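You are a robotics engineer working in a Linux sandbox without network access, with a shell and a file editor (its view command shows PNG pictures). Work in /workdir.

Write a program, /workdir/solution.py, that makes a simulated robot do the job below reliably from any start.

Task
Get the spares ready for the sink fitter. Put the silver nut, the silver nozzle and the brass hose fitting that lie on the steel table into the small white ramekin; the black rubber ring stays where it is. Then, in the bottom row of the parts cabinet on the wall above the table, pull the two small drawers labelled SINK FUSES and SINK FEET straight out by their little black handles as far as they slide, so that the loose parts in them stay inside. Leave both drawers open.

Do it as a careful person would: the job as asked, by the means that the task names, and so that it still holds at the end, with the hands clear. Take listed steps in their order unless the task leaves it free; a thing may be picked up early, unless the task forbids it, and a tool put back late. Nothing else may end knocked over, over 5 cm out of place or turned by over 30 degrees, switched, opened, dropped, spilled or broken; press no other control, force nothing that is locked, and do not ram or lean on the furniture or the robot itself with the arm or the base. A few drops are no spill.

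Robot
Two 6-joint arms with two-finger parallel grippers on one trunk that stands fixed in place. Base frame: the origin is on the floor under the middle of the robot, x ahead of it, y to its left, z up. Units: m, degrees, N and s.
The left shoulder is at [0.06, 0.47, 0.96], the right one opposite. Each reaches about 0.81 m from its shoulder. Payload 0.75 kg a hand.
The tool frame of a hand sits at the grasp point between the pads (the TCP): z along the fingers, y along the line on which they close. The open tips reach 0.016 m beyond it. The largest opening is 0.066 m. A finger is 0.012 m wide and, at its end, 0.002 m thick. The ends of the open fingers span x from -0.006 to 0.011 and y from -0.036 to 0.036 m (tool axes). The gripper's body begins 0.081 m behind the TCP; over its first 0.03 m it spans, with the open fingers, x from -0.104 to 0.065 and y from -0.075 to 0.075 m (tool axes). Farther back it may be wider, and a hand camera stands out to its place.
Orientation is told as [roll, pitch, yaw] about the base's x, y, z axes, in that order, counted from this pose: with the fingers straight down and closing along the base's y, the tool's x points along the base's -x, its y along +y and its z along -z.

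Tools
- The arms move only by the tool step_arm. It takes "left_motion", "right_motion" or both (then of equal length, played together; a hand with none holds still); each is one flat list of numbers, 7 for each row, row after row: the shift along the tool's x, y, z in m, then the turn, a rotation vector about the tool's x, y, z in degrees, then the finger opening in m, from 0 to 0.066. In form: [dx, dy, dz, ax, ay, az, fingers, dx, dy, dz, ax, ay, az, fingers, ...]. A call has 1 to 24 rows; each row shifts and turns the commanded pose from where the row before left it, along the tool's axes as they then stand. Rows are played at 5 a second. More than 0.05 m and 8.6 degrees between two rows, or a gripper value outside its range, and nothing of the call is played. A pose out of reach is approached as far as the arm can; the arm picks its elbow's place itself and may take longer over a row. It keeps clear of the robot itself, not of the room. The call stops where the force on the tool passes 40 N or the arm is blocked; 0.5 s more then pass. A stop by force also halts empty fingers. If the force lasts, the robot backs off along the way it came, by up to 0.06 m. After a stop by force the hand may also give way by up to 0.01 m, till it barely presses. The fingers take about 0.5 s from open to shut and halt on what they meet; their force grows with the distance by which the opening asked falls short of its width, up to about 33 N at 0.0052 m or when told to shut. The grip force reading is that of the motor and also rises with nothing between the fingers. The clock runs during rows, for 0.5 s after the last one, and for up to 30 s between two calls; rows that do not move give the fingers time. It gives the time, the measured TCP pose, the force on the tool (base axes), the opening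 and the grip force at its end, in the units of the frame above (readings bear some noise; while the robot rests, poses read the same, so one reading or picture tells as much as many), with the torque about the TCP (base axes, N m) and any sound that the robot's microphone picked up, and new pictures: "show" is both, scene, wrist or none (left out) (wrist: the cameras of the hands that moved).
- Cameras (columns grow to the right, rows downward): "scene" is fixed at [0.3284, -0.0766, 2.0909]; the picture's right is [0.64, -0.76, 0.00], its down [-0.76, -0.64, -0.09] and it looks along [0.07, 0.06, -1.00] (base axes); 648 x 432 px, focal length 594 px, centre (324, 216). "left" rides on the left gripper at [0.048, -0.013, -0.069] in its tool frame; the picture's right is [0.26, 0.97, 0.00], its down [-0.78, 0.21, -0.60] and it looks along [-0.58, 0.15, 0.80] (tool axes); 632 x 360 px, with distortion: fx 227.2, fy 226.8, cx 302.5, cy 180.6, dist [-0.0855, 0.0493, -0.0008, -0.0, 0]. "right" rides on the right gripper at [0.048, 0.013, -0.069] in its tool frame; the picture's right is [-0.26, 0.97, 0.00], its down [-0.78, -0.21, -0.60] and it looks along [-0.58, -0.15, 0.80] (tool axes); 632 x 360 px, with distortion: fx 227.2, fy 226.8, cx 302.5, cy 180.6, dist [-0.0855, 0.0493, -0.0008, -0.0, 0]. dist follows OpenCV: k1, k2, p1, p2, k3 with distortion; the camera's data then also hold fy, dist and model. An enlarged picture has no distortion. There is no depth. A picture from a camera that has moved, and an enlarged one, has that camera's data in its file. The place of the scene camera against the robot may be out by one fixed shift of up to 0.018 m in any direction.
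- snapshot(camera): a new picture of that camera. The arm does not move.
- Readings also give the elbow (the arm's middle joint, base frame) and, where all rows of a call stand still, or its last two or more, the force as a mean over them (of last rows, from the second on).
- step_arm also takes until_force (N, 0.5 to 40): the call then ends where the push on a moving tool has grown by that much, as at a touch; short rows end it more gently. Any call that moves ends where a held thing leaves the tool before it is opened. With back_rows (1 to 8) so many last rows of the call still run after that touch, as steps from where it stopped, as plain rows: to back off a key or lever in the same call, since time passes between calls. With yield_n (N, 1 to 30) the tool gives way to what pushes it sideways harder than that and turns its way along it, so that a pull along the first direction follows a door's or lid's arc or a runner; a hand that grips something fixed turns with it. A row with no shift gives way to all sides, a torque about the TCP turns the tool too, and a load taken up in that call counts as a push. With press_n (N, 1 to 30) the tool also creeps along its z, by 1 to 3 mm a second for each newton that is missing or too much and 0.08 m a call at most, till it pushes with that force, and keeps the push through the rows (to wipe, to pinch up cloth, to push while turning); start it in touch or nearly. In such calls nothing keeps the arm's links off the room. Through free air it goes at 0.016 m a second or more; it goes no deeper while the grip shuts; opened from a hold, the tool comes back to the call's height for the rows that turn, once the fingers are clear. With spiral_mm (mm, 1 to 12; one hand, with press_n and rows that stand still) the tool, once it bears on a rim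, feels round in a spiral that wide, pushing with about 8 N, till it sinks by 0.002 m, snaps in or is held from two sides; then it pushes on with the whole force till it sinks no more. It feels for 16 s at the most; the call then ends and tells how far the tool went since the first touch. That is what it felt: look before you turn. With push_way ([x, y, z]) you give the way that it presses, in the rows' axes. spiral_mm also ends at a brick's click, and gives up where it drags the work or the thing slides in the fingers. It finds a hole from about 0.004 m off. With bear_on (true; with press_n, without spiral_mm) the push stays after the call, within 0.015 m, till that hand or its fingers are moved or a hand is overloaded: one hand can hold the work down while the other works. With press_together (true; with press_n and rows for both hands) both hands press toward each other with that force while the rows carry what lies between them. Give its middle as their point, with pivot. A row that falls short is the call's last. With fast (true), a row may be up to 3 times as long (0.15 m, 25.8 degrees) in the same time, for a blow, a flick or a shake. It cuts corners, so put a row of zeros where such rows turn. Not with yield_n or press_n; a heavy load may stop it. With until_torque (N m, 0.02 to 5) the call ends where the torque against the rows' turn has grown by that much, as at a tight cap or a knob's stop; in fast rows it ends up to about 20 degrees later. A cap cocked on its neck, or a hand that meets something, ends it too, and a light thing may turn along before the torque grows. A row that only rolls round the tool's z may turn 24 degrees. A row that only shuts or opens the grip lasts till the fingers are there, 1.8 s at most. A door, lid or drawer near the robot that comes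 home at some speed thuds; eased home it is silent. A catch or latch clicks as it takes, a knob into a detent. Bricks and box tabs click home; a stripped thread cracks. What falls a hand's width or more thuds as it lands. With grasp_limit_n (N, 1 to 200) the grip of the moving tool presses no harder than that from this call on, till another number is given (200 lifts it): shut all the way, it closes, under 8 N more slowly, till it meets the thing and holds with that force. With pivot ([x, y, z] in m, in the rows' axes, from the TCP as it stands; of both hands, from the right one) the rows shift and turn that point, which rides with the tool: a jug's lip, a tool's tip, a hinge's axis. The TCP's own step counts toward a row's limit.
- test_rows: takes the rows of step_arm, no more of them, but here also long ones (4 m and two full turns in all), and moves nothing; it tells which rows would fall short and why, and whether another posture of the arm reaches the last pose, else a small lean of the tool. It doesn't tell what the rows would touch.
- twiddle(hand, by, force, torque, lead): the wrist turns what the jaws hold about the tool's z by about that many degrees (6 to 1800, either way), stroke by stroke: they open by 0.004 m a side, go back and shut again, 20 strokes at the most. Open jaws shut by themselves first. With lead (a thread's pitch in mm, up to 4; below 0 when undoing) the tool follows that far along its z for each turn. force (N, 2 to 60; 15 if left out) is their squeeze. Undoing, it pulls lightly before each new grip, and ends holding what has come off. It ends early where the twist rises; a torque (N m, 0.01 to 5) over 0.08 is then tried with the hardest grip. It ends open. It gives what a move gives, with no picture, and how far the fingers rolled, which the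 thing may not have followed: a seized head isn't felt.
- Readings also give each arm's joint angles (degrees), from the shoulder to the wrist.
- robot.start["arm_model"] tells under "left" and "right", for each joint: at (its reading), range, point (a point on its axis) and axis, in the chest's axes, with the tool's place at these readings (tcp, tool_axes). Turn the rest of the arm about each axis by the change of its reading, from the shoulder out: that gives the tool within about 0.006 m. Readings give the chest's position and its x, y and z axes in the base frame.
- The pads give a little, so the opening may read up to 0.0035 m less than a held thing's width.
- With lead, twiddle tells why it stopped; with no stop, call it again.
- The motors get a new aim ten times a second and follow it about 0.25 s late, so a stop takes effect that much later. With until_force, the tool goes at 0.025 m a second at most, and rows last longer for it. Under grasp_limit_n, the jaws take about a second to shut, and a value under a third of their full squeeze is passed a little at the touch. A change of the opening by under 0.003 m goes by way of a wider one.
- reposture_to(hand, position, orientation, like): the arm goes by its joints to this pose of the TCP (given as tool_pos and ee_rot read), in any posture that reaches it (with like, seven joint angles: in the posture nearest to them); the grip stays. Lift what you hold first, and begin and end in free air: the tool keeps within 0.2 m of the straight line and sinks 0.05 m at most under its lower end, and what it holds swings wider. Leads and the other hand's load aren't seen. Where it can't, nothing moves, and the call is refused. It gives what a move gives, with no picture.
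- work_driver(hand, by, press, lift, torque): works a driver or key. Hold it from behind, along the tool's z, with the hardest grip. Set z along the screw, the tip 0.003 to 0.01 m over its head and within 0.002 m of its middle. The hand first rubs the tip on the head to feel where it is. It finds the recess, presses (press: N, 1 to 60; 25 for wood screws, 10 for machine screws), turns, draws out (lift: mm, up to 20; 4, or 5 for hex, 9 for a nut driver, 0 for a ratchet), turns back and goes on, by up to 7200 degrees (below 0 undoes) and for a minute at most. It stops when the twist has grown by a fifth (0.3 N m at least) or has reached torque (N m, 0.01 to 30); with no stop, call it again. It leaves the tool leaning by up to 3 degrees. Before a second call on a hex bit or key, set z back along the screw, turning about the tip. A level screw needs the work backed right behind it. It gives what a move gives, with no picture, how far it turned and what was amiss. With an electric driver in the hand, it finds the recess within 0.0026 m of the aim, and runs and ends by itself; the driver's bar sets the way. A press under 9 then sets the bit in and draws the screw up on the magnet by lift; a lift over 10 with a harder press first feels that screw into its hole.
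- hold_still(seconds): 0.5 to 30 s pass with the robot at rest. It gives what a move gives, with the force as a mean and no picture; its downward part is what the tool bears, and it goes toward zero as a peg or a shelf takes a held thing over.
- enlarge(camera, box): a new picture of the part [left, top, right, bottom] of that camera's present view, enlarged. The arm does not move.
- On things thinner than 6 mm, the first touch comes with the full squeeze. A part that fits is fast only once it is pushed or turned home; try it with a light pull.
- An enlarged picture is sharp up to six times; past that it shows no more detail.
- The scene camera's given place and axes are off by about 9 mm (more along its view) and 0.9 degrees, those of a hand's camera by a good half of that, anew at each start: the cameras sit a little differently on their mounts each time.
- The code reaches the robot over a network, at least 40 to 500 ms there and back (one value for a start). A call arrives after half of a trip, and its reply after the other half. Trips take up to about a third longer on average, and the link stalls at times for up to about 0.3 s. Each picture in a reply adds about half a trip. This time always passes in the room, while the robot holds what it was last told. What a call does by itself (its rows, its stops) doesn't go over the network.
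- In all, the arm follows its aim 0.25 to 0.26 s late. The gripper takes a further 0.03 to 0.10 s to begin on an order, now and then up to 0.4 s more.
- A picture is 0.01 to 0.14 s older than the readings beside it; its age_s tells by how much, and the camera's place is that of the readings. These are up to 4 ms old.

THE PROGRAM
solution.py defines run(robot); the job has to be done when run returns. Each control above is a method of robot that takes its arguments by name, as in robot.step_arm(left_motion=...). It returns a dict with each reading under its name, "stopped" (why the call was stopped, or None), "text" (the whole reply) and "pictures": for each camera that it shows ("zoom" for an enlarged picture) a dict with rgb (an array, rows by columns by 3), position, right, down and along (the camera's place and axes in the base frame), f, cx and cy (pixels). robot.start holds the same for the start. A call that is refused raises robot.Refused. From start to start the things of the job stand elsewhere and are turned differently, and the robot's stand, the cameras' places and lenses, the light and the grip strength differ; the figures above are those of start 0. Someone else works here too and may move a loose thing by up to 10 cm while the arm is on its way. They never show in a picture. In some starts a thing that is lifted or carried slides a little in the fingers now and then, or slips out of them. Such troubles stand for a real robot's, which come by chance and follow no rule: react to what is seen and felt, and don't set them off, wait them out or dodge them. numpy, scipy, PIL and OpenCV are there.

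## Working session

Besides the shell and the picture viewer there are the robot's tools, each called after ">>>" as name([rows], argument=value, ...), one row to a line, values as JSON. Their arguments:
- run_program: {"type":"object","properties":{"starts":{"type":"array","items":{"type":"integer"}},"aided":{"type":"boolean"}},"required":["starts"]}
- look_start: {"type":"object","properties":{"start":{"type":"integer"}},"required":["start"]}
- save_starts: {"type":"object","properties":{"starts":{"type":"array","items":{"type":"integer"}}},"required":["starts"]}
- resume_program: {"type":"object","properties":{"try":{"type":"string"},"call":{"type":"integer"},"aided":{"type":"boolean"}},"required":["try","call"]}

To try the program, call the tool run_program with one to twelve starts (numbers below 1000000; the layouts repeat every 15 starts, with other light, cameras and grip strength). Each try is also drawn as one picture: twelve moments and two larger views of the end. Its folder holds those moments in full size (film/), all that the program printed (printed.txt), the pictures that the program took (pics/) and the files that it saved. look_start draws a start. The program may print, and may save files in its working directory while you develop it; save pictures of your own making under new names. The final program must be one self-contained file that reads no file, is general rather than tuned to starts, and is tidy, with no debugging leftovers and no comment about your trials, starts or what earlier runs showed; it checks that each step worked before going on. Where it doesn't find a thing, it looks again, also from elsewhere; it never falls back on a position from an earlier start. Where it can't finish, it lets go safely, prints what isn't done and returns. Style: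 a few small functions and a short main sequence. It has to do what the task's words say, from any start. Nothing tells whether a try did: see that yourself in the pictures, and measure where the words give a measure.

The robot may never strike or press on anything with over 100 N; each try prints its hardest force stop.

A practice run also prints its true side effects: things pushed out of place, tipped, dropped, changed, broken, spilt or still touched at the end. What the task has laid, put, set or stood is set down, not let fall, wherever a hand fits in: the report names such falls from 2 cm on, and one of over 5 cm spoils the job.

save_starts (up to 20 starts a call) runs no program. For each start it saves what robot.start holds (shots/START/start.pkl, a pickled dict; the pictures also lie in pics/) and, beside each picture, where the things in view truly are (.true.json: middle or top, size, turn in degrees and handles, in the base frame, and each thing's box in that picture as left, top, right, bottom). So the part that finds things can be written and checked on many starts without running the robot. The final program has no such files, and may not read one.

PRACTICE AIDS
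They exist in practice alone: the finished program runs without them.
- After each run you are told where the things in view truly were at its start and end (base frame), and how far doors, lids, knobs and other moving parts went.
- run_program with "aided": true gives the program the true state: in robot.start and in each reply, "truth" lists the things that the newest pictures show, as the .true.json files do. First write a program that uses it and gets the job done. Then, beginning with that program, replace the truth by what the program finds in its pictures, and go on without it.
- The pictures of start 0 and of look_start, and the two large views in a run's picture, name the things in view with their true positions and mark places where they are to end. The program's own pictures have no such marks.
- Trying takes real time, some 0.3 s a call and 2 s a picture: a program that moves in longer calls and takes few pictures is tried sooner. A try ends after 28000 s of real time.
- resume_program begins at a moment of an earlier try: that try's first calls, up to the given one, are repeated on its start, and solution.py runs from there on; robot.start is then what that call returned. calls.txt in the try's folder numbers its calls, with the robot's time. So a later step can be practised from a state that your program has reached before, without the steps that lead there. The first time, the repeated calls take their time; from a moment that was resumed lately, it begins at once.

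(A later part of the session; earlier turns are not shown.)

```bash
cd /workdir/dev; ls -la; wc -l p*.py; cat p1_model.py
```

```text
total 244
drwxr-xr-x 3 agent agent  4096 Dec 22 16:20 .
drwxr-xr-x 7 agent agent  4096 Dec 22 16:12 ..
-rwxr-xr-x 1 agent agent   181 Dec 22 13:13 build.sh
-rw-r--r-- 1 agent agent  2085 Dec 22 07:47 common.py
-rw-r--r-- 1 agent agent   270 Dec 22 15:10 ed.py
-rw-r--r-- 1 agent agent  2314 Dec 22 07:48 lib0.py
-rw-r--r-- 1 agent agent   637 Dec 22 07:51 mont.py
drwxr-xr-x 5 agent agent  4096 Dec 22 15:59 old
-rw-r--r-- 1 agent agent   923 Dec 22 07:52 ov.py
-rw-r--r-- 1 agent agent  5942 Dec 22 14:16 p1_model.py
-rw-r--r-- 1 agent agent 21289 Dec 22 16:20 p2_sight.py
-rw-r--r-- 1 agent agent 11264 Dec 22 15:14 p3_arm.py
-rw-r--r-- 1 agent agent 22419 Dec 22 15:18 p4_job.py
-rw-r--r-- 1 agent agent  1074 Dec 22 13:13 show.py
-rw-r--r-- 1 agent agent   643 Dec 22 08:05 showlog.py
-rw-r--r-- 1 agent agent  2730 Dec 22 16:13 t_bias.py
-rw-r--r-- 1 agent agent  1597 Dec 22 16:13 t_bias2.py
-rw-r--r-- 1 agent agent   910 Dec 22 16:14 t_bias3.py
-rw-r--r-- 1 agent agent  1805 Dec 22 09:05 t_cab.py
-rw-r--r-- 1 agent agent  1532 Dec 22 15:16 t_cab2.py
-rw-r--r-- 1 agent agent  1912 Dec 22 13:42 t_dims.py
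-rw-r--r-- 1 agent agent  2904 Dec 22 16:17 t_dims2.py
-rw-r--r-- 1 agent agent  2612 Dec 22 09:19 t_edge.py
-rw-r--r-- 1 agent agent  1605 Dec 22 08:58 t_fing.py
-rw-r--r-- 1 agent agent  3404 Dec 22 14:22 t_flow.py
-rw-r--r-- 1 agent agent  1948 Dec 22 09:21 t_label.py
-rw-r--r-- 1 agent agent  2150 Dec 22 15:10 t_plan.py
-rw-r--r-- 1 agent agent  1015 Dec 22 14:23 t_plate.py
-rw-r--r-- 1 agent agent  1284 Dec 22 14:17 t_ram.py
-rw-r--r-- 1 agent agent  1757 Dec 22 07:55 t_reach.py
-rw-r--r-- 1 agent agent   604 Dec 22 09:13 t_room.py
-rw-r--r-- 1 agent agent   860 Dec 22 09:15 t_surv.py
-rw-r--r-- 1 agent agent  1153 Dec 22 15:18 t_surv2.py
-rw-r--r-- 1 agent agent   957 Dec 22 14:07 t_sysid.py
-rw-r--r-- 1 agent agent  1494 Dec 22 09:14 t_tab.py
-rwxr-xr-x 1 agent agent   336 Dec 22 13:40 tr.sh
-rw-r--r-- 1 agent agent  2016 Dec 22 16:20 vis.py
-rw-r--r-- 1 agent agent  2546 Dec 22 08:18 x_base.py
-rw-r--r-- 1 agent agent  2302 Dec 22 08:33 x_data.py
-rw-r--r-- 1 agent agent  1868 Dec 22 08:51 x_flip.py
-rw-r--r-- 1 agent agent  2059 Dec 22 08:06 x_fric.py
-rw-r--r-- 1 agent agent  2809 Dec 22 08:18 x_job.py
-rw-r--r-- 1 agent agent  7562 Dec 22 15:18 x_log.py
-rw-r--r-- 1 agent agent   451 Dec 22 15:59 x_peek.py
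-rw-r--r-- 1 agent agent  1834 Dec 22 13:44 x_sysid.py
-rw-r--r-- 1 agent agent  6606 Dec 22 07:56 x_truth.py
  144 p1_model.py
  371 p2_sight.py
  217 p3_arm.py
  497 p4_job.py
 1229 total
"""Put three spares into the ramekin, then pull two labelled drawers fully open.

Every place comes from the pictures: known shapes are fitted to their edges, first
with the scene camera and then, close up, with the camera of the working hand.
The constants are the shapes of the robot, the furniture and the parts, in metres.
"""
import itertools
from collections import namedtuple

import cv2
import numpy as np
from scipy.spatial.transform import Rotation

PARTS = ("nut", "nozzle", "hose fitting")
LABELS = ("SINK FUSES", "SINK FEET")

# The robot.
SHOULDER = {"left": np.array([0.06, 0.47, 0.96]), "right": np.array([0.06, -0.47, 0.96])}
UPPER_ARM, FOREARM, HAND = 0.3059, 0.3, 0.1997
JOINT_LOW = np.radians([-170, -88, 15, -85, -100, -168])
JOINT_HIGH = np.radians([170, 80, 163, 85, 122, 168])
PLATE = np.array([[-0.24, -0.61, 0.0], [0.18, 0.61, 0.835]])
OPEN = 0.066
FINGER_CORNER = np.array([0.008, 0, 0.016])

# The furniture, in the room frame: its origin is on the floor under the handle of the
# cabinet's bottom right drawer, x runs left along the wall and y out of the wall.
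TABLE = np.array([[-0.087, -0.165], [0.61, 0.199]])
TABLE_Z, FLOOR_Z = 0.88, 0.885    # its top, and the ramekin's floor
HANDLE_Z, COLUMN, ROW, FRONT, TRAVEL = 1.228, 0.105, 0.085, -0.026, 0.13
CABINET = np.array([[-0.056, -0.19, 1.19], [0.581, FRONT, 1.54]])
FURNITURE = np.array([
    CABINET,
    [[-0.035, -0.19, 1.22], [0.56, 0.004, 1.49]],     # its handles
    [[-1.5, -0.6, 0.0], [1.5, -0.19, 2.5]],           # wall
    [[-0.087, -0.19, 0.0], [0.61, -0.175, 0.96]],     # splashback
    [[-0.35, -0.19, 1.02], [-0.245, -0.065, 1.7]],    # can crusher
    [[-0.39, -0.19, 1.15], [-0.24, -0.06, 1.7]],      # its head
    [[0.385, 0.43, 0.0], [1.2, 1.5, 0.92]],           # side counter
    [[0.46, 0.45, 0.0], [1.2, 1.5, 1.03]],            # what stands on it
    [[0.6, 0.43, 0.0], [1.2, 1.5, 1.2]],
])
UP = np.array([0.0, 0, 1])


class Trouble(Exception):
    """A step did not work out."""


# ---------------------------------------------------------------- geometry

def rot(axes, angles):
    return Rotation.from_euler(axes, angles, degrees=True).as_matrix()


def frame(place, turn=np.eye(3)):
    """One pose or an array of poses, as 4 x 4 matrices."""
    pose = np.zeros((*np.broadcast_shapes(np.shape(place)[:-1], turn.shape[:-2]), 4, 4))
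    pose[..., :3, :3], pose[..., :3, 3], pose[..., 3, 3] = turn, place, 1
    return pose


def apply(pose, points):
    return np.asarray(points) @ np.swapaxes(pose[..., :3, :3], -1, -2) + pose[..., :3, 3]


def length(v):
    return np.linalg.norm(v, axis=-1)


def unit(v):
    return v / np.maximum(length(v), 1e-12)[..., None]


def between(start, end, shares):
    """Poses along the straight way from one pose to another."""
    shares = np.reshape(shares, (-1, 1))
    turn = Rotation.from_matrix(end[:3, :3] @ start[:3, :3].T).as_rotvec()
    return frame(start[:3, 3] + shares * (end - start)[:3, 3],
                 Rotation.from_rotvec(shares * turn).as_matrix() @ start[:3, :3])


def degrees_apart(a, b):
    return Rotation.from_matrix(a[:3, :3] @ b[:3, :3].T).magnitude() * 180 / np.pi


def upright(pose):
    return pose[2, 2] > 0.9


def levelling(pose):
    """The least turn that brings a pose's z axis upright."""
    return Rotation.align_vectors([UP], [pose[:3, 2]])[0].as_matrix()


def pointing(heading, pitch):
    """Tool axes with level jaws and the fingers `pitch` degrees below the horizon."""
    return rot("ZY", np.stack(np.broadcast_arrays(heading, 90 + pitch), -1))


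def forward(side, q):
    """Elbow places and tool poses for joint angles."""
    upper = Rotation.from_euler("ZY", q[..., :2])
    fore = upper * Rotation.from_rotvec(q[..., 2:3] * [0, 1, 0])
    tool = (fore * Rotation.from_euler("ZYZ", q[..., 3:])).as_matrix()
    elbow = SHOULDER[side] + upper.apply(UPPER_ARM * UP)
    return elbow, frame(elbow + fore.apply(FOREARM * UP) + HAND * tool[..., 2], tool)


def inverse(side, pose):
    """Joint angles for tool poses; the elbow comes out straight where they are too far."""
    x, y, z = (pose[..., :3, 3] - HAND * pose[..., :3, 2] - SHOULDER[side]).T
    bend = np.arccos(np.clip((x * x + y * y + z * z - UPPER_ARM ** 2 - FOREARM ** 2) / (2 * UPPER_ARM * FOREARM), -1, 1))
    lean = np.arctan2(np.hypot(x, y), z) - np.arctan2(FOREARM * np.sin(bend), UPPER_ARM + FOREARM * np.cos(bend))
    fore = Rotation.from_euler("ZY", np.stack([np.arctan2(y, x), lean + bend], -1))
    m = (fore.inv().as_matrix() @ pose[..., :3, :3]).T
    way = np.copysign(1, m[2, 0])
    return np.stack([np.arctan2(y, x), lean, bend, np.arctan2(way * m[2, 1], way * m[2, 0]),
                     way * np.arccos(np.clip(m[2, 2], -1, 1)), np.arctan2(way * m[1, 2], -way * m[0, 2])], -1)


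def reachable(q):
    return np.all((q > JOINT_LOW) & (q < JOINT_HIGH), -1) & (abs(q[..., 4]) > 0.15)


def gripper_balls(opening):
    """Balls (x, y, z, radius) in the tool frame that stand for the gripper."""
    balls = [[x, side * (opening / 2 + thick), 0.016 - back, 0] for back in np.linspace(0, 0.06, 16)
             for x in (0.008 + 0.28 * back, -0.003 - 0.36 * back) for thick in (0, 0.002 + 0.42 * back) for side in (-1, 1)]
    balls += [[x, y, -0.09, 0.018] for x in (-0.01, 0.01) for y in np.linspace(-0.062, 0.062, 7)]
    balls += [[0.052, y, -0.08, 0.014] for y in (-0.013, 0.013)]
    balls += [[-0.098, 0, -0.11, 0.03], [-0.065, 0, -0.12, 0.025]]
    return np.array(balls + [[0, 0, z, 0.038] for z in (-0.125, -0.16, -0.2)])


def box_gap(points, box):
    beyond = np.maximum(box[0] - points, points - box[1])
    return length(np.maximum(beyond, 0)) + np.minimum(beyond.max(-1), 0)


def tube_gap(points, place, inner, outer, top):
    """Distance to an upright tube that stands on the table."""
    section = np.stack([length(points[..., :2] - place[:2]), points[..., 2]], -1)
    return box_gap(section, np.array([[inner, 0], [outer, top]]))
```

```bash
cd /workdir/dev; cat p2_sight.py
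```

```text
# ---------------------------------------------------------------- shapes
# A shape gives the points and tangents of the edges that it shows to an eye.

def strokes(lines, step):
    """Points and tangents along polylines."""
    points, tangents = [], []
    for line in map(np.array, lines):
        way = np.r_[0, np.cumsum(length(np.diff(line, axis=0)))]
        at = np.arange(way[-1] % step / 2, way[-1], step)
        points.append(np.stack([np.interp(at, way, axis) for axis in line.T], 1))
        tangents.append(unit(np.diff(line, axis=0))[np.searchsorted(way, at, "right") - 1])
    return np.concatenate(points), np.concatenate(tangents)


class Turned:
    """A solid given by rings (radius, height in mm), of which the first `hexagons` have six sides."""

    def __init__(self, rings, hexagons=0, ribs=()):
        self.rings, self.hexagons = np.array(rings) / 1000, hexagons
        self.ribs = [np.array(edge) / 1000 @ rot("z", angle) for edge in ribs for angle in np.arange(14) * 360 / 14]
        self.radius, self.height = self.rings.max(0)
        self.loops = [self.ring(k, np.linspace(0, 2 * np.pi, 7 if k < hexagons else 37)) for k in range(len(rings))]
        self.hull, self.middle = np.concatenate(self.loops), UP * self.height / 2

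    def ring(self, k, angles):
        radius, height = self.rings[k]
        return np.stack([radius * np.cos(angles), radius * np.sin(angles), height + 0 * angles], -1)

    def resting(self, place, turn=np.eye(3), level=TABLE_Z):
        """Its pose when it rests on a level, turned so, with its middle over `place`."""
        return frame([*(place - turn @ self.middle)[:2], level - (self.hull @ turn[2]).min()], turn)

    def turns(self, way):
        """The turns at which it can rest "upright", "fallen" over or "leaning" on something."""
        fallen = (99, 180) if self.hexagons else (90, 131, 180)
        tilts = {"upright": (0,), "fallen": fallen, "leaning": (0, 20, 40, 60, 80, *fallen)}[way]
        return [rot("ZYZ", [yaw, tilt, roll]) for tilt in tilts for yaw in range(0, 360 if tilt % 180 else 1, 15)
                for roll in ((10, 30, 50) if self.hexagons and tilt != 99 else (30,))]

    def __call__(self, eye):
        lines = self.loops + self.ribs
        for k, (radius, height) in enumerate(self.rings):
            if k and height - self.rings[k - 1, 1] > 0.003:
                graze = np.arccos(radius / max(length(eye[:2]), radius)) * np.array([-1, 1])
                sides = np.arange(6) * np.pi / 3 if k < self.hexagons else np.arctan2(eye[1], eye[0]) + graze
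                lines += list(np.stack([self.ring(k - 1, sides), self.ring(k, sides)], 1))
        points, tangents = strokes(lines, self.radius / 7)
        x, y, z = (points + unit(eye - points) * np.linspace(0.001, 3 * self.radius, 40)[:, None, None]).T
        flat = np.cos(np.arctan2(y, x) % (np.pi / 3) - np.pi / 6) / np.cos(np.pi / 6)
        out = np.hypot(x, y) * np.where(z < np.r_[0, self.rings[:, 1]][self.hexagons], flat, 1)
        seen = np.all(out > np.interp(z, self.rings[:, 1], self.rings[:, 0], 0, 0) - 0.0003, 1)
        return points[seen], tangents[seen]


SHAPES = {    # the most distinct first, which is the order in which they are looked for
    "ramekin": Turned([(38.1, 2), (42, 42), (37.9, 42)]),
    "ring": Turned([(23, 0), (23, 5), (15.5, 5)]),
    "nut": Turned([(13.5, 0), (15, 1.3), (15, 7.4), (13.5, 9), (6.2, 9), (8, 10.5), (8, 15.3), (6.5, 17)],
                  ribs=[[(15, y, 1.3), (15, y, 7.4)] for y in (-1.2, 1.2)]),
    "hose fitting": Turned([(11.5, 0), (13, 1.1), (13, 8.3), (11.5, 10), (4.3, 10), (6.4, 11.5),
                            *[(6.4 + (step == 0), z + step) for z in (18.8, 26, 33.1) for step in (-0.9, 0, 0.9)],
                            (6.4, 34.8), (4.8, 36.3)], 4),
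    "nozzle": Turned([(9.7, 0), (11, 1.5), (11, 6.3), (9.7, 8.2), (5, 8.2), (7, 9.5), (7, 22.5), (5.5, 24), (2, 24)], 4),
}


def fingertips(width):
    corners = np.array([(11.1, 6.8, 2), (8, 1.5, 16), (8, 0, 16), (-1.8, 0, 16), (-6.5, 1.1, 2)]) / 1000
    outline = strokes([(corners + [0, width / 2, 0]) * [1, side, 1] for side in (-1, 1)], 0.0006)
    return lambda eye: outline


def drawer_fronts(handles, step):
    """The shape of the drawer fronts whose handles have their middles at these places."""
    bend = np.linspace(0, np.pi / 2, 6)
    half = np.r_[[[0.028, FRONT, 0]], 0.0125 * np.c_[np.cos(bend), np.sin(bend) - 1, 0 * bend] + [0.0155, 0, 0]]
    bar = np.r_[half, half[::-1] * [-1, 1, 1]]
    face = np.array([[x * 0.0475, FRONT, 0.014 + z * 0.038] for x, z in [(-1, -1), (1, -1), (1, 1), (-1, 1), (-1, -1)]])

    def shape(eye):
        lines = []
        for place in handles:
            flank = 0.004 * unit(np.cross(np.gradient(bar, axis=0), eye - bar - place))
            lines += [place + bar + flank, place + bar - flank, place + face]
        return strokes(lines, step)
    return shape


def handle_place(column, row=0, pulled=0.0):
    return np.array([column * COLUMN, pulled, HANDLE_Z + row * ROW])


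def table_and_cabinet(eye):
    (right, back), (left, front) = TABLE
    edge = strokes([[[x, y, TABLE_Z] for x, y in [(right, back), (right, front), (left, front), (left, back)]]], 0.006)
    fronts = drawer_fronts([handle_place(*cell) for cell in np.ndindex(6, 4)], 0.025)(eye)
    return [np.concatenate(both) for both in zip(edge, fronts)]


# ---------------------------------------------------------------- seeing

# The score is the share of an outline that lies on edges; the merit also counts the outline's length.
Fit = namedtuple("Fit", "score merit pose")


class View:
    """A picture free of distortion, its camera's pose and the run of its edges."""

    def __init__(self, picture, correction=np.eye(4)):
        self.rgb, self.f = picture["rgb"], picture["f"]
        self.size = np.array(self.rgb.shape[1::-1])
        self.centre = np.array([picture["cx"], picture["cy"]]) - 0.5
        self.pose = correction @ frame(picture["position"], np.transpose([picture[k] for k in ("right", "down", "along")]))
        self.eye = self.pose[:3, 3]
        self.fields, self.unexplained = {}, np.ones(self.rgb.shape[:2], np.uint8)
        self.backdrop = None    # an earlier view from the same place, whose edges don't count

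    def project(self, points):
        local = (points - self.eye) @ self.pose[:3, :3]
        return self.centre + self.f * local[..., :2] / np.maximum(local[..., 2:], 1e-3)

    def shows(self, points):
        pixels = self.project(points)
        return np.all((pixels >= 0) & (pixels < self.size - 1), -1)

    def colours(self, points):
        """The picture's colours at a two-dimensional array of points."""
        return cv2.remap(self.rgb, self.project(points).astype(np.float32), None, cv2.INTER_LINEAR).astype(float)

    def explain(self, outside, inside=None):
        """Leave the edges within a thing's corners, but for those in its hollow, out of all further fits."""
        for value, points in enumerate([outside] if inside is None else [outside, inside]):
            cv2.fillConvexPoly(self.unexplained, cv2.convexHull(self.project(points).astype(np.int32)), value)
        self.fields = {}

    def edges(self, grain, blur):
        """Per pixel, twice the direction across its edge, as a vector as long as the edge is clear."""
        key = round(2 * max(grain, 1)) / 2, round(blur)
        if key not in self.fields and key[1]:
            self.fields[key] = cv2.GaussianBlur(self.edges(grain, 0), (0, 0), key[1])
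        elif key not in self.fields:
            image = cv2.GaussianBlur(np.log(self.rgb.astype(np.float32) + 20), (0, 0), key[0])
            dy, dx = np.gradient(image * key[0], axis=(0, 1))
            double = ((dx + 1j * dy) ** 2).mean(-1)
            size = np.sqrt(abs(double)) + 1e-9
            usual = cv2.GaussianBlur(size, (0, 0), 6 * key[0]) + 0.004
            double *= np.tanh((size / usual) ** 2 / 2) / size ** 2
            field = np.stack([double.real, double.imag], -1).astype(np.float32)
            self.fields[key] = self.unexplained[..., None] * (field - (self.backdrop.edges(grain, 0) if self.backdrop else 0))
        return self.fields[key]

    def agreement(self, points, tangents, moves, grain, blur=0.0):
        """How well an outline lies on edges, after each move (a shift and a small turn about its middle)."""
        run = (self.project(points + 1e-4 * tangents) - self.project(points)) @ [1, 1j]
        spans = length(np.cross(tangents, unit(points - self.eye)))
        across = -np.exp(2j * np.angle(run)) * spans / spans.sum()
        weights = np.stack([across.real, across.imag], -1).astype(np.float32).ravel()
        scale = self.f / length(points.mean(0) - self.eye)
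        edges, axes = self.edges(grain * scale, blur * scale), np.eye(3)[:, None]
        effect = np.concatenate([[points - self.eye], axes + 0 * points, np.cross(axes, points - points.mean(0))])
        effect = (effect @ self.pose[:3, :3]).transpose(2, 0, 1).astype(np.float32)
        scores = []
        for some in np.array_split(np.c_[np.ones(len(moves)), moves].astype(np.float32), len(moves) // 1000 + 1):
            x, y, depth = some @ effect
            zoom, (cx, cy) = np.float32(self.f) / np.maximum(depth, 1e-3), self.centre.astype(np.float32)
            found = cv2.remap(edges, x * zoom + cx, y * zoom + cy, cv2.INTER_LINEAR)
            scores.append(found.reshape(len(some), -1) @ weights)
        return np.concatenate(scores)

    def outline(self, shape, pose):
        points, tangents = shape(apply(np.linalg.inv(pose), self.eye))
        return apply(pose, points), tangents @ pose[:3, :3].T

    def leeway(self, point, across, along, tilt=0, yaw=0):
        """Rows of moves: so far across and along the line of sight, so many degrees of tilt and of yaw."""
        ray = unit(point - self.eye)
        side = unit(np.cross(ray, self.pose[:3, 0]))
        moves = np.diag(np.radians([0, 0, 0, tilt, tilt, yaw]))
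        moves[:3, :3] = across * side, across * np.cross(ray, side), along * ray
        return moves

    def fit(self, shape, pose, leeway, grain, blur, tries=2000, rounds=16):
        """The pose, within the leeway, at which a shape lies best on the edges."""
        random = np.random.default_rng(0)
        points, tangents = self.outline(shape, pose)
        shares = random.uniform(-1, 1, (tries, len(leeway)))
        for width in np.linspace(blur, 0, rounds):
            best = shares[np.argsort(-self.agreement(points, tangents, shares @ leeway, grain, width))[:40]]
            a, b, c = best[random.integers(40, size=(3, 400))]
            stray = random.uniform(0, 1, (400, 1)) * (b - c) + 0.02 * width / blur * random.normal(size=a.shape)
            shares = np.r_[best, np.clip(a + stray, -1, 1)]
        move, middle = best[0] @ leeway, points.mean(0)
        pose = frame(middle + move[:3], Rotation.from_rotvec(move[3:]).as_matrix()) @ frame(-middle) @ pose
        points, tangents = self.outline(shape, pose)
        score = self.agreement(points, tangents, np.zeros((1, 6)), grain)[0] / max(self.shows(points).mean(), 0.6)
        return Fit(score, (score - 0.15) * np.sqrt(len(points)), pose)


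def best_of(fits, count=1):
    return sorted(fits, key=lambda fit: -fit.merit)[:count]


def right_colour(view, name, pose):
    """Whether what lies at this pose is brass, black or silver, as the thing of that name is."""
    shape = SHAPES[name]
    body = shape.hull * [0.75, 0.75, 1] if name != "ring" else shape.ring(1, np.arange(40)) * [0.85, 0.85, 1]
    around = apply(pose, shape.middle) + 2 * shape.radius * np.c_[np.cos(np.arange(60)), np.sin(np.arange(60)), np.zeros(60)]
    around = around[view.shows(around)]
    if not len(around):
        return False
    own, table = (np.median(view.colours(points[None])[0], 0) + 10 for points in (apply(pose, body), around))
    red, green, blue = np.log(own / table)
    return green < -0.15 if name == "ring" else (red - blue > 0.4) == (name == "hose fitting")


def lettering(ink):
    """Writing, cropped and brought to a standard size and contrast."""
    rows, columns = np.flatnonzero(ink.max(1) > 0.5), np.flatnonzero(ink.max(0) > 0.5)
    ink = cv2.resize(ink[rows[0]:rows[-1] + 1, columns[0]:columns[-1] + 1], (100, 12), interpolation=cv2.INTER_AREA)
    ink = cv2.GaussianBlur(ink, (0, 0), 0.8)
    return (ink - ink.mean()) / (ink.std() + 1e-6)


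def label_misfit(view, room, handle, text):
    """How unlike the text the label over a handle is, with the letters' widths left free."""
    x, z = np.meshgrid(np.linspace(0.039, -0.039, 260), np.linspace(0.0435, 0.0235, 66))
    grey = view.colours(apply(room, handle + np.stack([x, FRONT + 0 * x, z], -1))).mean(-1)
    dark, light = np.percentile(grey, [3, 80])
    if light < dark + 20:
        return np.inf
    typed = cv2.putText(np.zeros((80, 45 * len(text)), np.uint8), text, (10, 60), cv2.FONT_HERSHEY_SIMPLEX, 2, 255, 7)
    seen, wanted = lettering(np.clip((light - grey) / (light - dark), 0, 1)), lettering(typed / 255)
    total = np.r_[0, np.full(99, np.inf)]
    for cost in ((seen[:, :, None] - wanted[:, None]) ** 2).mean(0):
        total = cost + np.min([total + 0.3, np.r_[np.inf, total[:-1]], np.r_[np.inf, np.inf, total[:-2]] + 0.3], 0)
    return total[-1] / 100


class World:
    """The room and the things on its table, as last seen."""

    def __init__(self, robot):
        self.robot = robot
        self.things = {}    # name: pose, of what stands on the table
        self.stowed = {}    # name: pose from the ramekin's middle, of the parts that are in it
        self.pulled = {}    # column: how far that drawer of the bottom row is out
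        self.backdrop = None    # the scene camera's view of the table without the things
        self.find_room()

    def find_room(self):
        """Fit the table and the cabinet, and correct the scene camera so that they come out level."""
        for picture in (self.robot.start, None, None):
            view = View((picture or self.robot.snapshot(camera="scene"))["pictures"]["scene"])
            guesses = [frame([0.6, 0, 0], rot("z", yaw)) @ frame([-0.2, 0, 0]) for yaw in range(0, 181, 5)]
            rough = [view.fit(table_and_cabinet, pose, np.diag([0.25, 0.25, 0.01, 0, 0, 0.05]), 0.002, 0.008, 12000, 8)
                     for pose in guesses]
            fit, = best_of(view.fit(table_and_cabinet, fit.pose, view.leeway(fit.pose[:3, 3] + UP, 0.025, 0.06, 3, 3),
                                    0.002, 0.006, 10000, 30) for fit in best_of(rough, 5))
            if fit.score > 0.27:
                self.correction = frame(view.eye, levelling(fit.pose)) @ frame(-view.eye)
                self.correction[2, 3] -= (self.correction @ fit.pose)[2, 3]
                self.room, self.eye = self.correction @ fit.pose, apply(self.correction, view.eye)
                return
        raise Trouble("the table and the cabinet were not found")

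    def places(self, step, margin):
        """A grid of places on the table."""
        low, high = TABLE + [[margin], [-margin]]
        lines = [np.linspace(a, b, int((b - a) / step) + 2) for a, b in zip(low, high)]
        return apply(self.room, list(itertools.product(*lines, [TABLE_Z])))

    def middle(self, name):
        return apply(self.things[name], SHAPES[name].middle)

    def table_view(self, zoom=4):
        """The scene camera's view of the table, pieced together from enlargements."""
        view = View(self.robot.snapshot(camera="scene")["pictures"]["scene"], self.correction)
        spots = np.concatenate([self.places(0.02, 0) + height * UP for height in (0, 0.04)])
        pixels, tile = view.project(spots[view.shows(spots)]).astype(int), view.size // zoom
        low = np.maximum(pixels.min(0) - 3, 0)
        corners = np.minimum(low + np.unique((pixels - low) // tile, axis=0) * tile, view.size - tile)
        low, high = corners.min(0), corners.max(0) + tile
        rgb = cv2.resize(view.rgb[low[1]:high[1], low[0]:high[0]], None, fx=zoom, fy=zoom)
        for corner in corners:
            box = [int(v) for v in (*corner, *corner + tile)]
            piece = self.robot.enlarge(camera="scene", box=box)["pictures"]["zoom"]
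            x, y = (corner - low) * zoom
            patch = rgb[y:y + view.size[1], x:x + view.size[0]]
            patch[:] = np.clip(piece["rgb"] * np.median((patch + 1.0) / (piece["rgb"] + 1.0), (0, 1)), 0, 255)
        return View({**piece, "rgb": rgb, "cx": piece["cx"] + x, "cy": piece["cy"] + y}, self.correction)

    def drawers(self):
        """The boxes that the pulled drawers fill."""
        return [np.array([[column * COLUMN - 0.05, FRONT, 1.2], [column * COLUMN + 0.05, FRONT + out, 1.28]])
                for column, out in self.pulled.items()]

    def hidden(self, point, eye):
        """Whether the cabinet or one of its drawers stands between a point and an eye."""
        ray = apply(np.linalg.inv(self.room), np.linspace(point, eye, 60))
        return any(box_gap(ray, box).min() < 0.004 for box in [CABINET, *self.drawers()])

    def on_table(self, point):
        return box_gap(apply(np.linalg.inv(self.room), point)[:2], TABLE) < 0.01

    def off_centre(self, point):
        """How far a point is from the ramekin's axis."""
        return length((point - self.middle("ramekin"))[:2]) if "ramekin" in self.things else np.inf

    def search(self, view, name, way):
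        """The good fits of a thing that rests in this way: leaning in the ramekin, else on the table."""
        shape, rough, good = SHAPES[name], [], []
        places, level, reach, tilt = self.places(0.125, 0.06), TABLE_Z, 0.06, 3
        if way == "leaning":
            places, level, reach, tilt = [self.middle("ramekin")], FLOOR_Z, 0.027, 12
        slide, tries = np.c_[reach * self.room[:3, :2].T, np.zeros((2, 3))], int(2.2e6 * reach ** 2)
        for place in places:
            rough += best_of((view.fit(shape, shape.resting(place, turn, level), slide, 0.0005, 0.001, tries, 4)
                              for turn in shape.turns(way)), 24 // len(places))
        for fit in best_of(rough, 16):
            fit = view.fit(shape, fit.pose, view.leeway(fit.pose[:3, 3], 0.002, 0.01, tilt, 10), 0.0005, 0.0005, 500, 8)
            place = apply(fit.pose, shape.middle)
            possible = name == "ramekin" or not 0.027 < self.off_centre(place) < 0.048
            if fit.score > 0.33 and possible and not self.hidden(place, self.eye) and right_colour(view, name, fit.pose):
                good.append(fit)
        return good

    def survey(self, names=SHAPES):
        """Look for things with the scene camera. Gives the fits of those that it sees."""
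        view, seen = self.table_view(), {}
        view.backdrop = self.backdrop
        for name in names:
            ways = ["upright", "fallen"] + ["leaning"] * ("ramekin" in self.things)
            fits = self.search(view, name, ways.pop(-1 if name in self.stowed else 0))
            if name in PARTS and not any(fit.score > 0.4 for fit in fits):
                fits += [fit for way in ways for fit in self.search(view, name, way)]
            if fits:
                shape, pose, seen[name] = SHAPES[name], best_of(fits)[0].pose, best_of(fits)[0]
                place = apply(pose, shape.middle)
                if name in PARTS and self.off_centre(place) < 0.04:
                    self.stow(name, pose)
                else:
                    self.things[name] = shape.resting(place, np.eye(3) if upright(pose) else pose[:3, :3])
                hollow = apply(pose, shape.loops[-1] * [0.93, 0.93, 1]) if name == "ramekin" else None
                view.explain(place + 1.1 * (apply(pose, shape.hull) - place), hollow)
        if not self.backdrop and all(name in seen for name in ("ramekin", *PARTS)):
            self.backdrop = view
        return seen

    def stow(self, name, pose):
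        """Take note that a part, seen at this pose, is in the ramekin."""
        shape = SHAPES[name]
        self.things.pop(name, None)
        self.stowed[name] = frame(-self.middle("ramekin")) @ shape.resting(apply(pose, shape.middle), pose[:3, :3], FLOOR_Z)

    def tubes(self, skip=()):
        """The things on the table and in the ramekin as upright tubes: middle, inner and outer radius, top."""
        things = {name: frame(self.middle("ramekin")) @ pose for name, pose in self.stowed.items() if "ramekin" in self.things}
        for name, pose in {**things, **self.things}.items():
            if name not in skip:
                hull, middle = apply(pose, SHAPES[name].hull), apply(pose, SHAPES[name].middle)
                yield middle, 0.038 if name == "ramekin" else -1, length((hull - middle)[:, :2]).max(), hull[:, 2].max()

    def gaps(self, points, skip=()):
        """Distances from points to the furniture, less a margin, and to the things on the table."""
        local = apply(np.linalg.inv(self.room), points)
        with_handles = [box + [[0, 0, -0.01], [0, 0.03, 0]] for box in self.drawers()]
        gaps = [box_gap(local, box) - 0.012 for box in [*FURNITURE, *with_handles]]
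        gaps += [box_gap(local, np.c_[TABLE, [0, TABLE_Z]]) + 0.004, box_gap(points, PLATE) - 0.01]
        return np.min(gaps + [tube_gap(points, *tube) for tube in self.tubes(skip)], 0)
```

```bash
cd /workdir/dev; cat p3_arm.py
```

```text
# ---------------------------------------------------------------- moving

def hand_balls(opening, load):
    if not load:
        return gripper_balls(opening)
    hull = apply(load[1], SHAPES[load[0]].hull[::3])
    return np.r_[gripper_balls(opening), np.c_[hull, np.zeros(len(hull))]]


class Arm:
    """One arm. Its goals are true tool poses, which lie shifted and twisted from those that it reads."""

    def __init__(self, side, world):
        self.side, self.world, self.robot = side, world, world.robot
        self.read(self.robot.start)
        self.aim, self.grip = self.reading, OPEN
        self.sag, self.slack = np.zeros(6), np.zeros(6)
        self.shift, self.twist = np.eye(4), np.eye(4)
        self.lens = View(self.robot.start["pictures"][side], np.linalg.inv(self.reading))
        self.mount = Fit(0, 0, np.eye(4))
        self.load = None    # the name of the part in the hand and its pose in the tool frame

    def order(self, control, **arguments):
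        """Call a control of the robot and take in its readings."""
        try:
            reply = getattr(self.robot, control)(**arguments)
        except self.robot.Refused as refusal:
            raise Trouble(f"{control} was refused: {refusal}")
        self.read(reply)
        return reply

    def read(self, reply):
        turn = rot("xyz", reply[self.side + "_ee_rot"]) @ np.diag([-1.0, 1, -1])
        self.reading, self.width = frame(reply[self.side + "_tool_pos"], turn), reply[self.side + "_grip_width"]

    def true(self, reading):
        return self.shift @ reading @ self.twist

    @property
    def pose(self):
        return self.true(self.reading)

    def joints(self, poses):
        return inverse(self.side, np.linalg.inv(self.shift) @ poses @ self.twist.T)

    def clearance(self, q, opening, skip=()):
        """Least gap, for each row of joint angles, between the arm with its load and all else."""
        balls = hand_balls(opening, self.load)
        elbow, tool = forward(self.side, q)
        elbow, tool = apply(self.shift, elbow), self.true(tool)
        hand = balls[:, :3] @ tool[:, :3, :3].transpose(0, 2, 1) + tool[:, None, :3, 3]
        links = [np.linspace(elbow, end, 8, axis=1) for end in (apply(tool, -HAND * UP), (elbow + SHOULDER[self.side]) / 2)]
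        gaps = self.world.gaps(np.concatenate([hand, *links], 1), skip)
        return (gaps - np.r_[balls[:, 3], np.full(16, 0.045)]).min(1)

    def play(self, poses):
        """Send the commanded pose through these poses. False if the arm stopped on the way."""
        steps = [self.aim]
        for pose in poses:
            parts = int(max(length((pose - steps[-1])[:3, 3]) / 0.045, degrees_apart(pose, steps[-1]) / 8)) + 1
            steps += list(between(steps[-1], pose, np.arange(1, parts + 1) / parts))
        for first in range(1, len(steps), 24):
            rows, aim = [], self.aim
            for pose in steps[first:first + 24]:
                step, aim = np.linalg.inv(aim) @ pose, pose
                rows += [*step[:3, 3], *Rotation.from_matrix(step[:3, :3]).as_rotvec(degrees=True), self.grip]
            reply = self.order("step_arm", **{self.side + "_motion": [float(v) for v in rows]})
            stopped = reply["stopped"] or "short" in reply["text"]
            self.aim, self.slack = (self.reading, -self.sag) if stopped else (aim, self.slack)
            if self.load and self.width < 0.004:
                name, self.load = self.load[0], None
                raise Trouble(f"the {name} slipped out of the fingers")
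            if stopped:
                return False
        return True

    def follow(self, path, pace):
        """Go along a path of joint angles, the command leading by the joints' sag and friction."""
        reach = length((self.reading[:3, 3] - SHOULDER[self.side])[:2])
        band = np.radians([0.13, 0.45 + 1.05 * reach, 0.3, 0.1, 0.17, 0.05])
        self.sag = np.clip(inverse(self.side, self.aim) - inverse(self.side, self.reading) - self.slack, -0.045, 0.045)
        strides = np.maximum(length(np.diff(forward(self.side, path)[1][:, :3, 3], axis=0)) / pace,
                             abs(np.diff(path, axis=0)).max(1) / (3.5 * pace))
        way = np.r_[0, np.cumsum(strides + 1e-6)]
        t = np.linspace(0, 1, int(1.2 * way[-1]) + 3)
        q = np.stack([np.interp((t + t * t * (3 - 2 * t)) / 2 * way[-1], way, joint) for joint in path.T], 1)
        commands = []
        for k in range(len(q)):
            ahead = np.clip((q[min(k + 3, len(q) - 1)] - q[k]) / np.radians(0.15), -1, 1) ** 3
            self.slack = self.slack + ahead * band - abs(ahead) * self.slack
            commands.append(q[k] + self.sag + self.slack)
        commands = np.array(commands)
        commands[:, 2] = np.maximum(commands[:, 2], 0.15)
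        return self.play(forward(self.side, commands)[1])

    def glide(self, goal, pace=0.012):
        """Go straight to a pose."""
        path = self.joints(between(self.pose, goal, np.linspace(0, 1, 9)))
        if path[:, 2].min() < 0.15 or np.ptp(np.sign(path[:, 4])):
            raise Trouble(f"out of the {self.side} arm's reach")
        return self.follow(path, pace)

    def settle(self, goal, within, pace=0.012):
        """Glide to a pose until the readings agree with it. True if they came to."""
        for _ in range(4):
            askew = degrees_apart(goal, self.pose) > 2
            if length((goal - self.pose)[:3, 3]) < within and not askew:
                break
            self.glide(goal if askew else frame(goal[:3, 3], self.pose[:3, :3]), pace)
        return length((goal - self.pose)[:3, 3]) < within + 0.002

    def lower(self, goal):
        """Sink to a pose, or onto what is in the way, and stop pressing."""
        for gap in (0.008, 0):
            self.glide(frame(gap * UP) @ goal, 0.008)
            if (self.pose - goal)[2, 3] > gap + 0.006:
                break
        self.slack = np.zeros(6)
        self.play([forward(self.side, inverse(self.side, self.reading) + self.sag)[1]])

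    def fingers(self, opening):
        self.grip = float(np.clip(opening, 0, OPEN))
        self.play([self.aim] * 3)

    def back_off(self):
        """If the arm is close to something, shift the hand the way that gains the most room."""
        if self.clearance(self.joints(self.pose[None]), self.grip)[0] < 0.005:
            steps = 0.01 * unit(np.mgrid[-1:2, -1:2, -1:2].reshape(3, -1).T)
            paths = [self.joints(frame(count * steps) @ self.pose) for count in range(1, 6)]
            room = sum(np.where(reachable(q), self.clearance(q, self.grip), -1) for q in paths)
            self.glide(frame(5 * steps[room.argmax()]) @ self.pose)

    def detour(self, end, skip):
        """A path of joint angles to `end`: the direct one if it is clear, else one by way of a third posture."""
        start, random = inverse(self.side, self.reading), np.random.default_rng(0)
        first, last = self.clearance(np.array([start, end]), self.grip, skip)
        best, best_path = -0.02, None
        for spread in np.linspace(0, 1, 300) ** 2 * 0.7:
            via = (start + end) / 2 + spread * random.normal(size=6)
            if spread and (not reachable(via) or via[4] * end[4] < 0 or via[2] < min(start[2], end[2])):
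                continue
            path = np.r_[np.linspace(start, via, 16), np.linspace(via, end, 16)[1:]]
            way = np.r_[0, np.cumsum(length(np.diff(forward(self.side, path)[1][:, :3, 3], axis=0)))]
            wanted = np.minimum(0.025, np.minimum(first + 0.1 * way, last + 0.1 * (way[-1] - way)))
            spare = (self.clearance(path, self.grip, skip) - wanted).min()
            if spare > best:
                best, best_path = spare, path
            if best > -0.002:
                break
        if best_path is None:
            raise Trouble(f"no clear way for the {self.side} arm")
        return best_path

    def travel(self, goal, skip=()):
        """Go through free air to a pose."""
        end = self.joints(goal)
        if not reachable(end):
            raise Trouble(f"out of the {self.side} arm's reach")
        if end[4] * inverse(self.side, self.reading)[4] < 0:
            self.flip_wrist(np.sign(end[4]))
        for _ in range(4):
            if self.follow(self.detour(end, skip), 0.022 if self.load else 0.035):
                return
            if length((goal - self.pose)[:3, 3]) < 0.02:
                return
        raise Trouble(f"the {self.side} arm keeps being stopped")

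    def folded(self, lean, bend, wrist):
        """A tool pose over the robot's own plate, clear of the room."""
        q = np.radians([-70 if self.side == "left" else 70, lean, bend, 0, wrist, 0])
        return forward(self.side, q)[1]

    def flip_wrist(self, way):
        """Bend the wrist through straight to its other side: down for the table, up for the drawers."""
        self.travel(self.true(self.folded(-10, 102, -30 * way)))
        goal = self.folded(-10, 102, 30 * way)
        turn = Rotation.from_matrix(goal[:3, :3] @ np.diag([-1.0, 1, -1])).as_euler("xyz", degrees=True)
        like = [70, -21, 0, 113, 0, 30 * way, 0]
        self.order("reposture_to", hand=self.side, position=goal[:3, 3].tolist(), orientation=turn.tolist(), like=like)
        self.aim, self.twist = goal, np.eye(4)
        if degrees_apart(goal, self.reading) > 10:
            self.aim = self.reading
            raise Trouble(f"the {self.side} wrist did not come round")

    def rest(self):
        goal = self.true(self.folded(-16, 107, 74))
        if length((goal - self.pose)[:3, 3]) > 0.04:
            self.back_off()
            self.travel(goal)

    def look(self, point, radius):
        """The hand camera's view of a ball round a point."""
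        point, size = apply(np.linalg.inv(self.pose), point), self.lens.size
        half = size / 2 * np.clip(2 * radius * self.lens.f / length(point - self.lens.eye) / size[1], 0.25, 1)
        middle = np.clip(self.lens.project(apply(self.mount.pose, point)), half, size - half)
        box = [int(v) for v in (*middle - half, *middle + half)]
        picture = self.robot.enlarge(camera=self.side, box=box)["pictures"]["zoom"]
        self.reading = View(picture).pose @ np.linalg.inv(self.lens.pose)
        return View(picture, self.pose @ np.linalg.inv(self.reading @ self.mount.pose))

    def calibrate(self):
        """Learn from the fingertips how the camera sits on the hand, unless that is well known."""
        if self.mount.score < 0.9:
            view = self.look(apply(self.pose, 0.01 * UP), 0.04)
            shape, pose = fingertips(self.width), self.pose
            pose = view.fit(shape, pose, view.leeway(pose[:3, 3], 0.016, 0.02), 0.0003, 0.0012, 60000).pose
            fit = view.fit(shape, pose, view.leeway(pose[:3, 3], 0.002, 0.004), 0.0003, 0.0003)
            if fit.score > max(self.mount.score, 0.5):
                self.mount = fit._replace(pose=self.mount.pose @ np.linalg.inv(self.pose) @ fit.pose)

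    def correct(self, move):
        """Take note that the hand, with all that it sees, truly lies moved by this much."""
        pose = move @ self.pose
        self.shift = frame((pose - self.reading)[:3, 3])
        self.twist = frame([0, 0, 0], self.reading[:3, :3].T @ pose[:3, :3])
```

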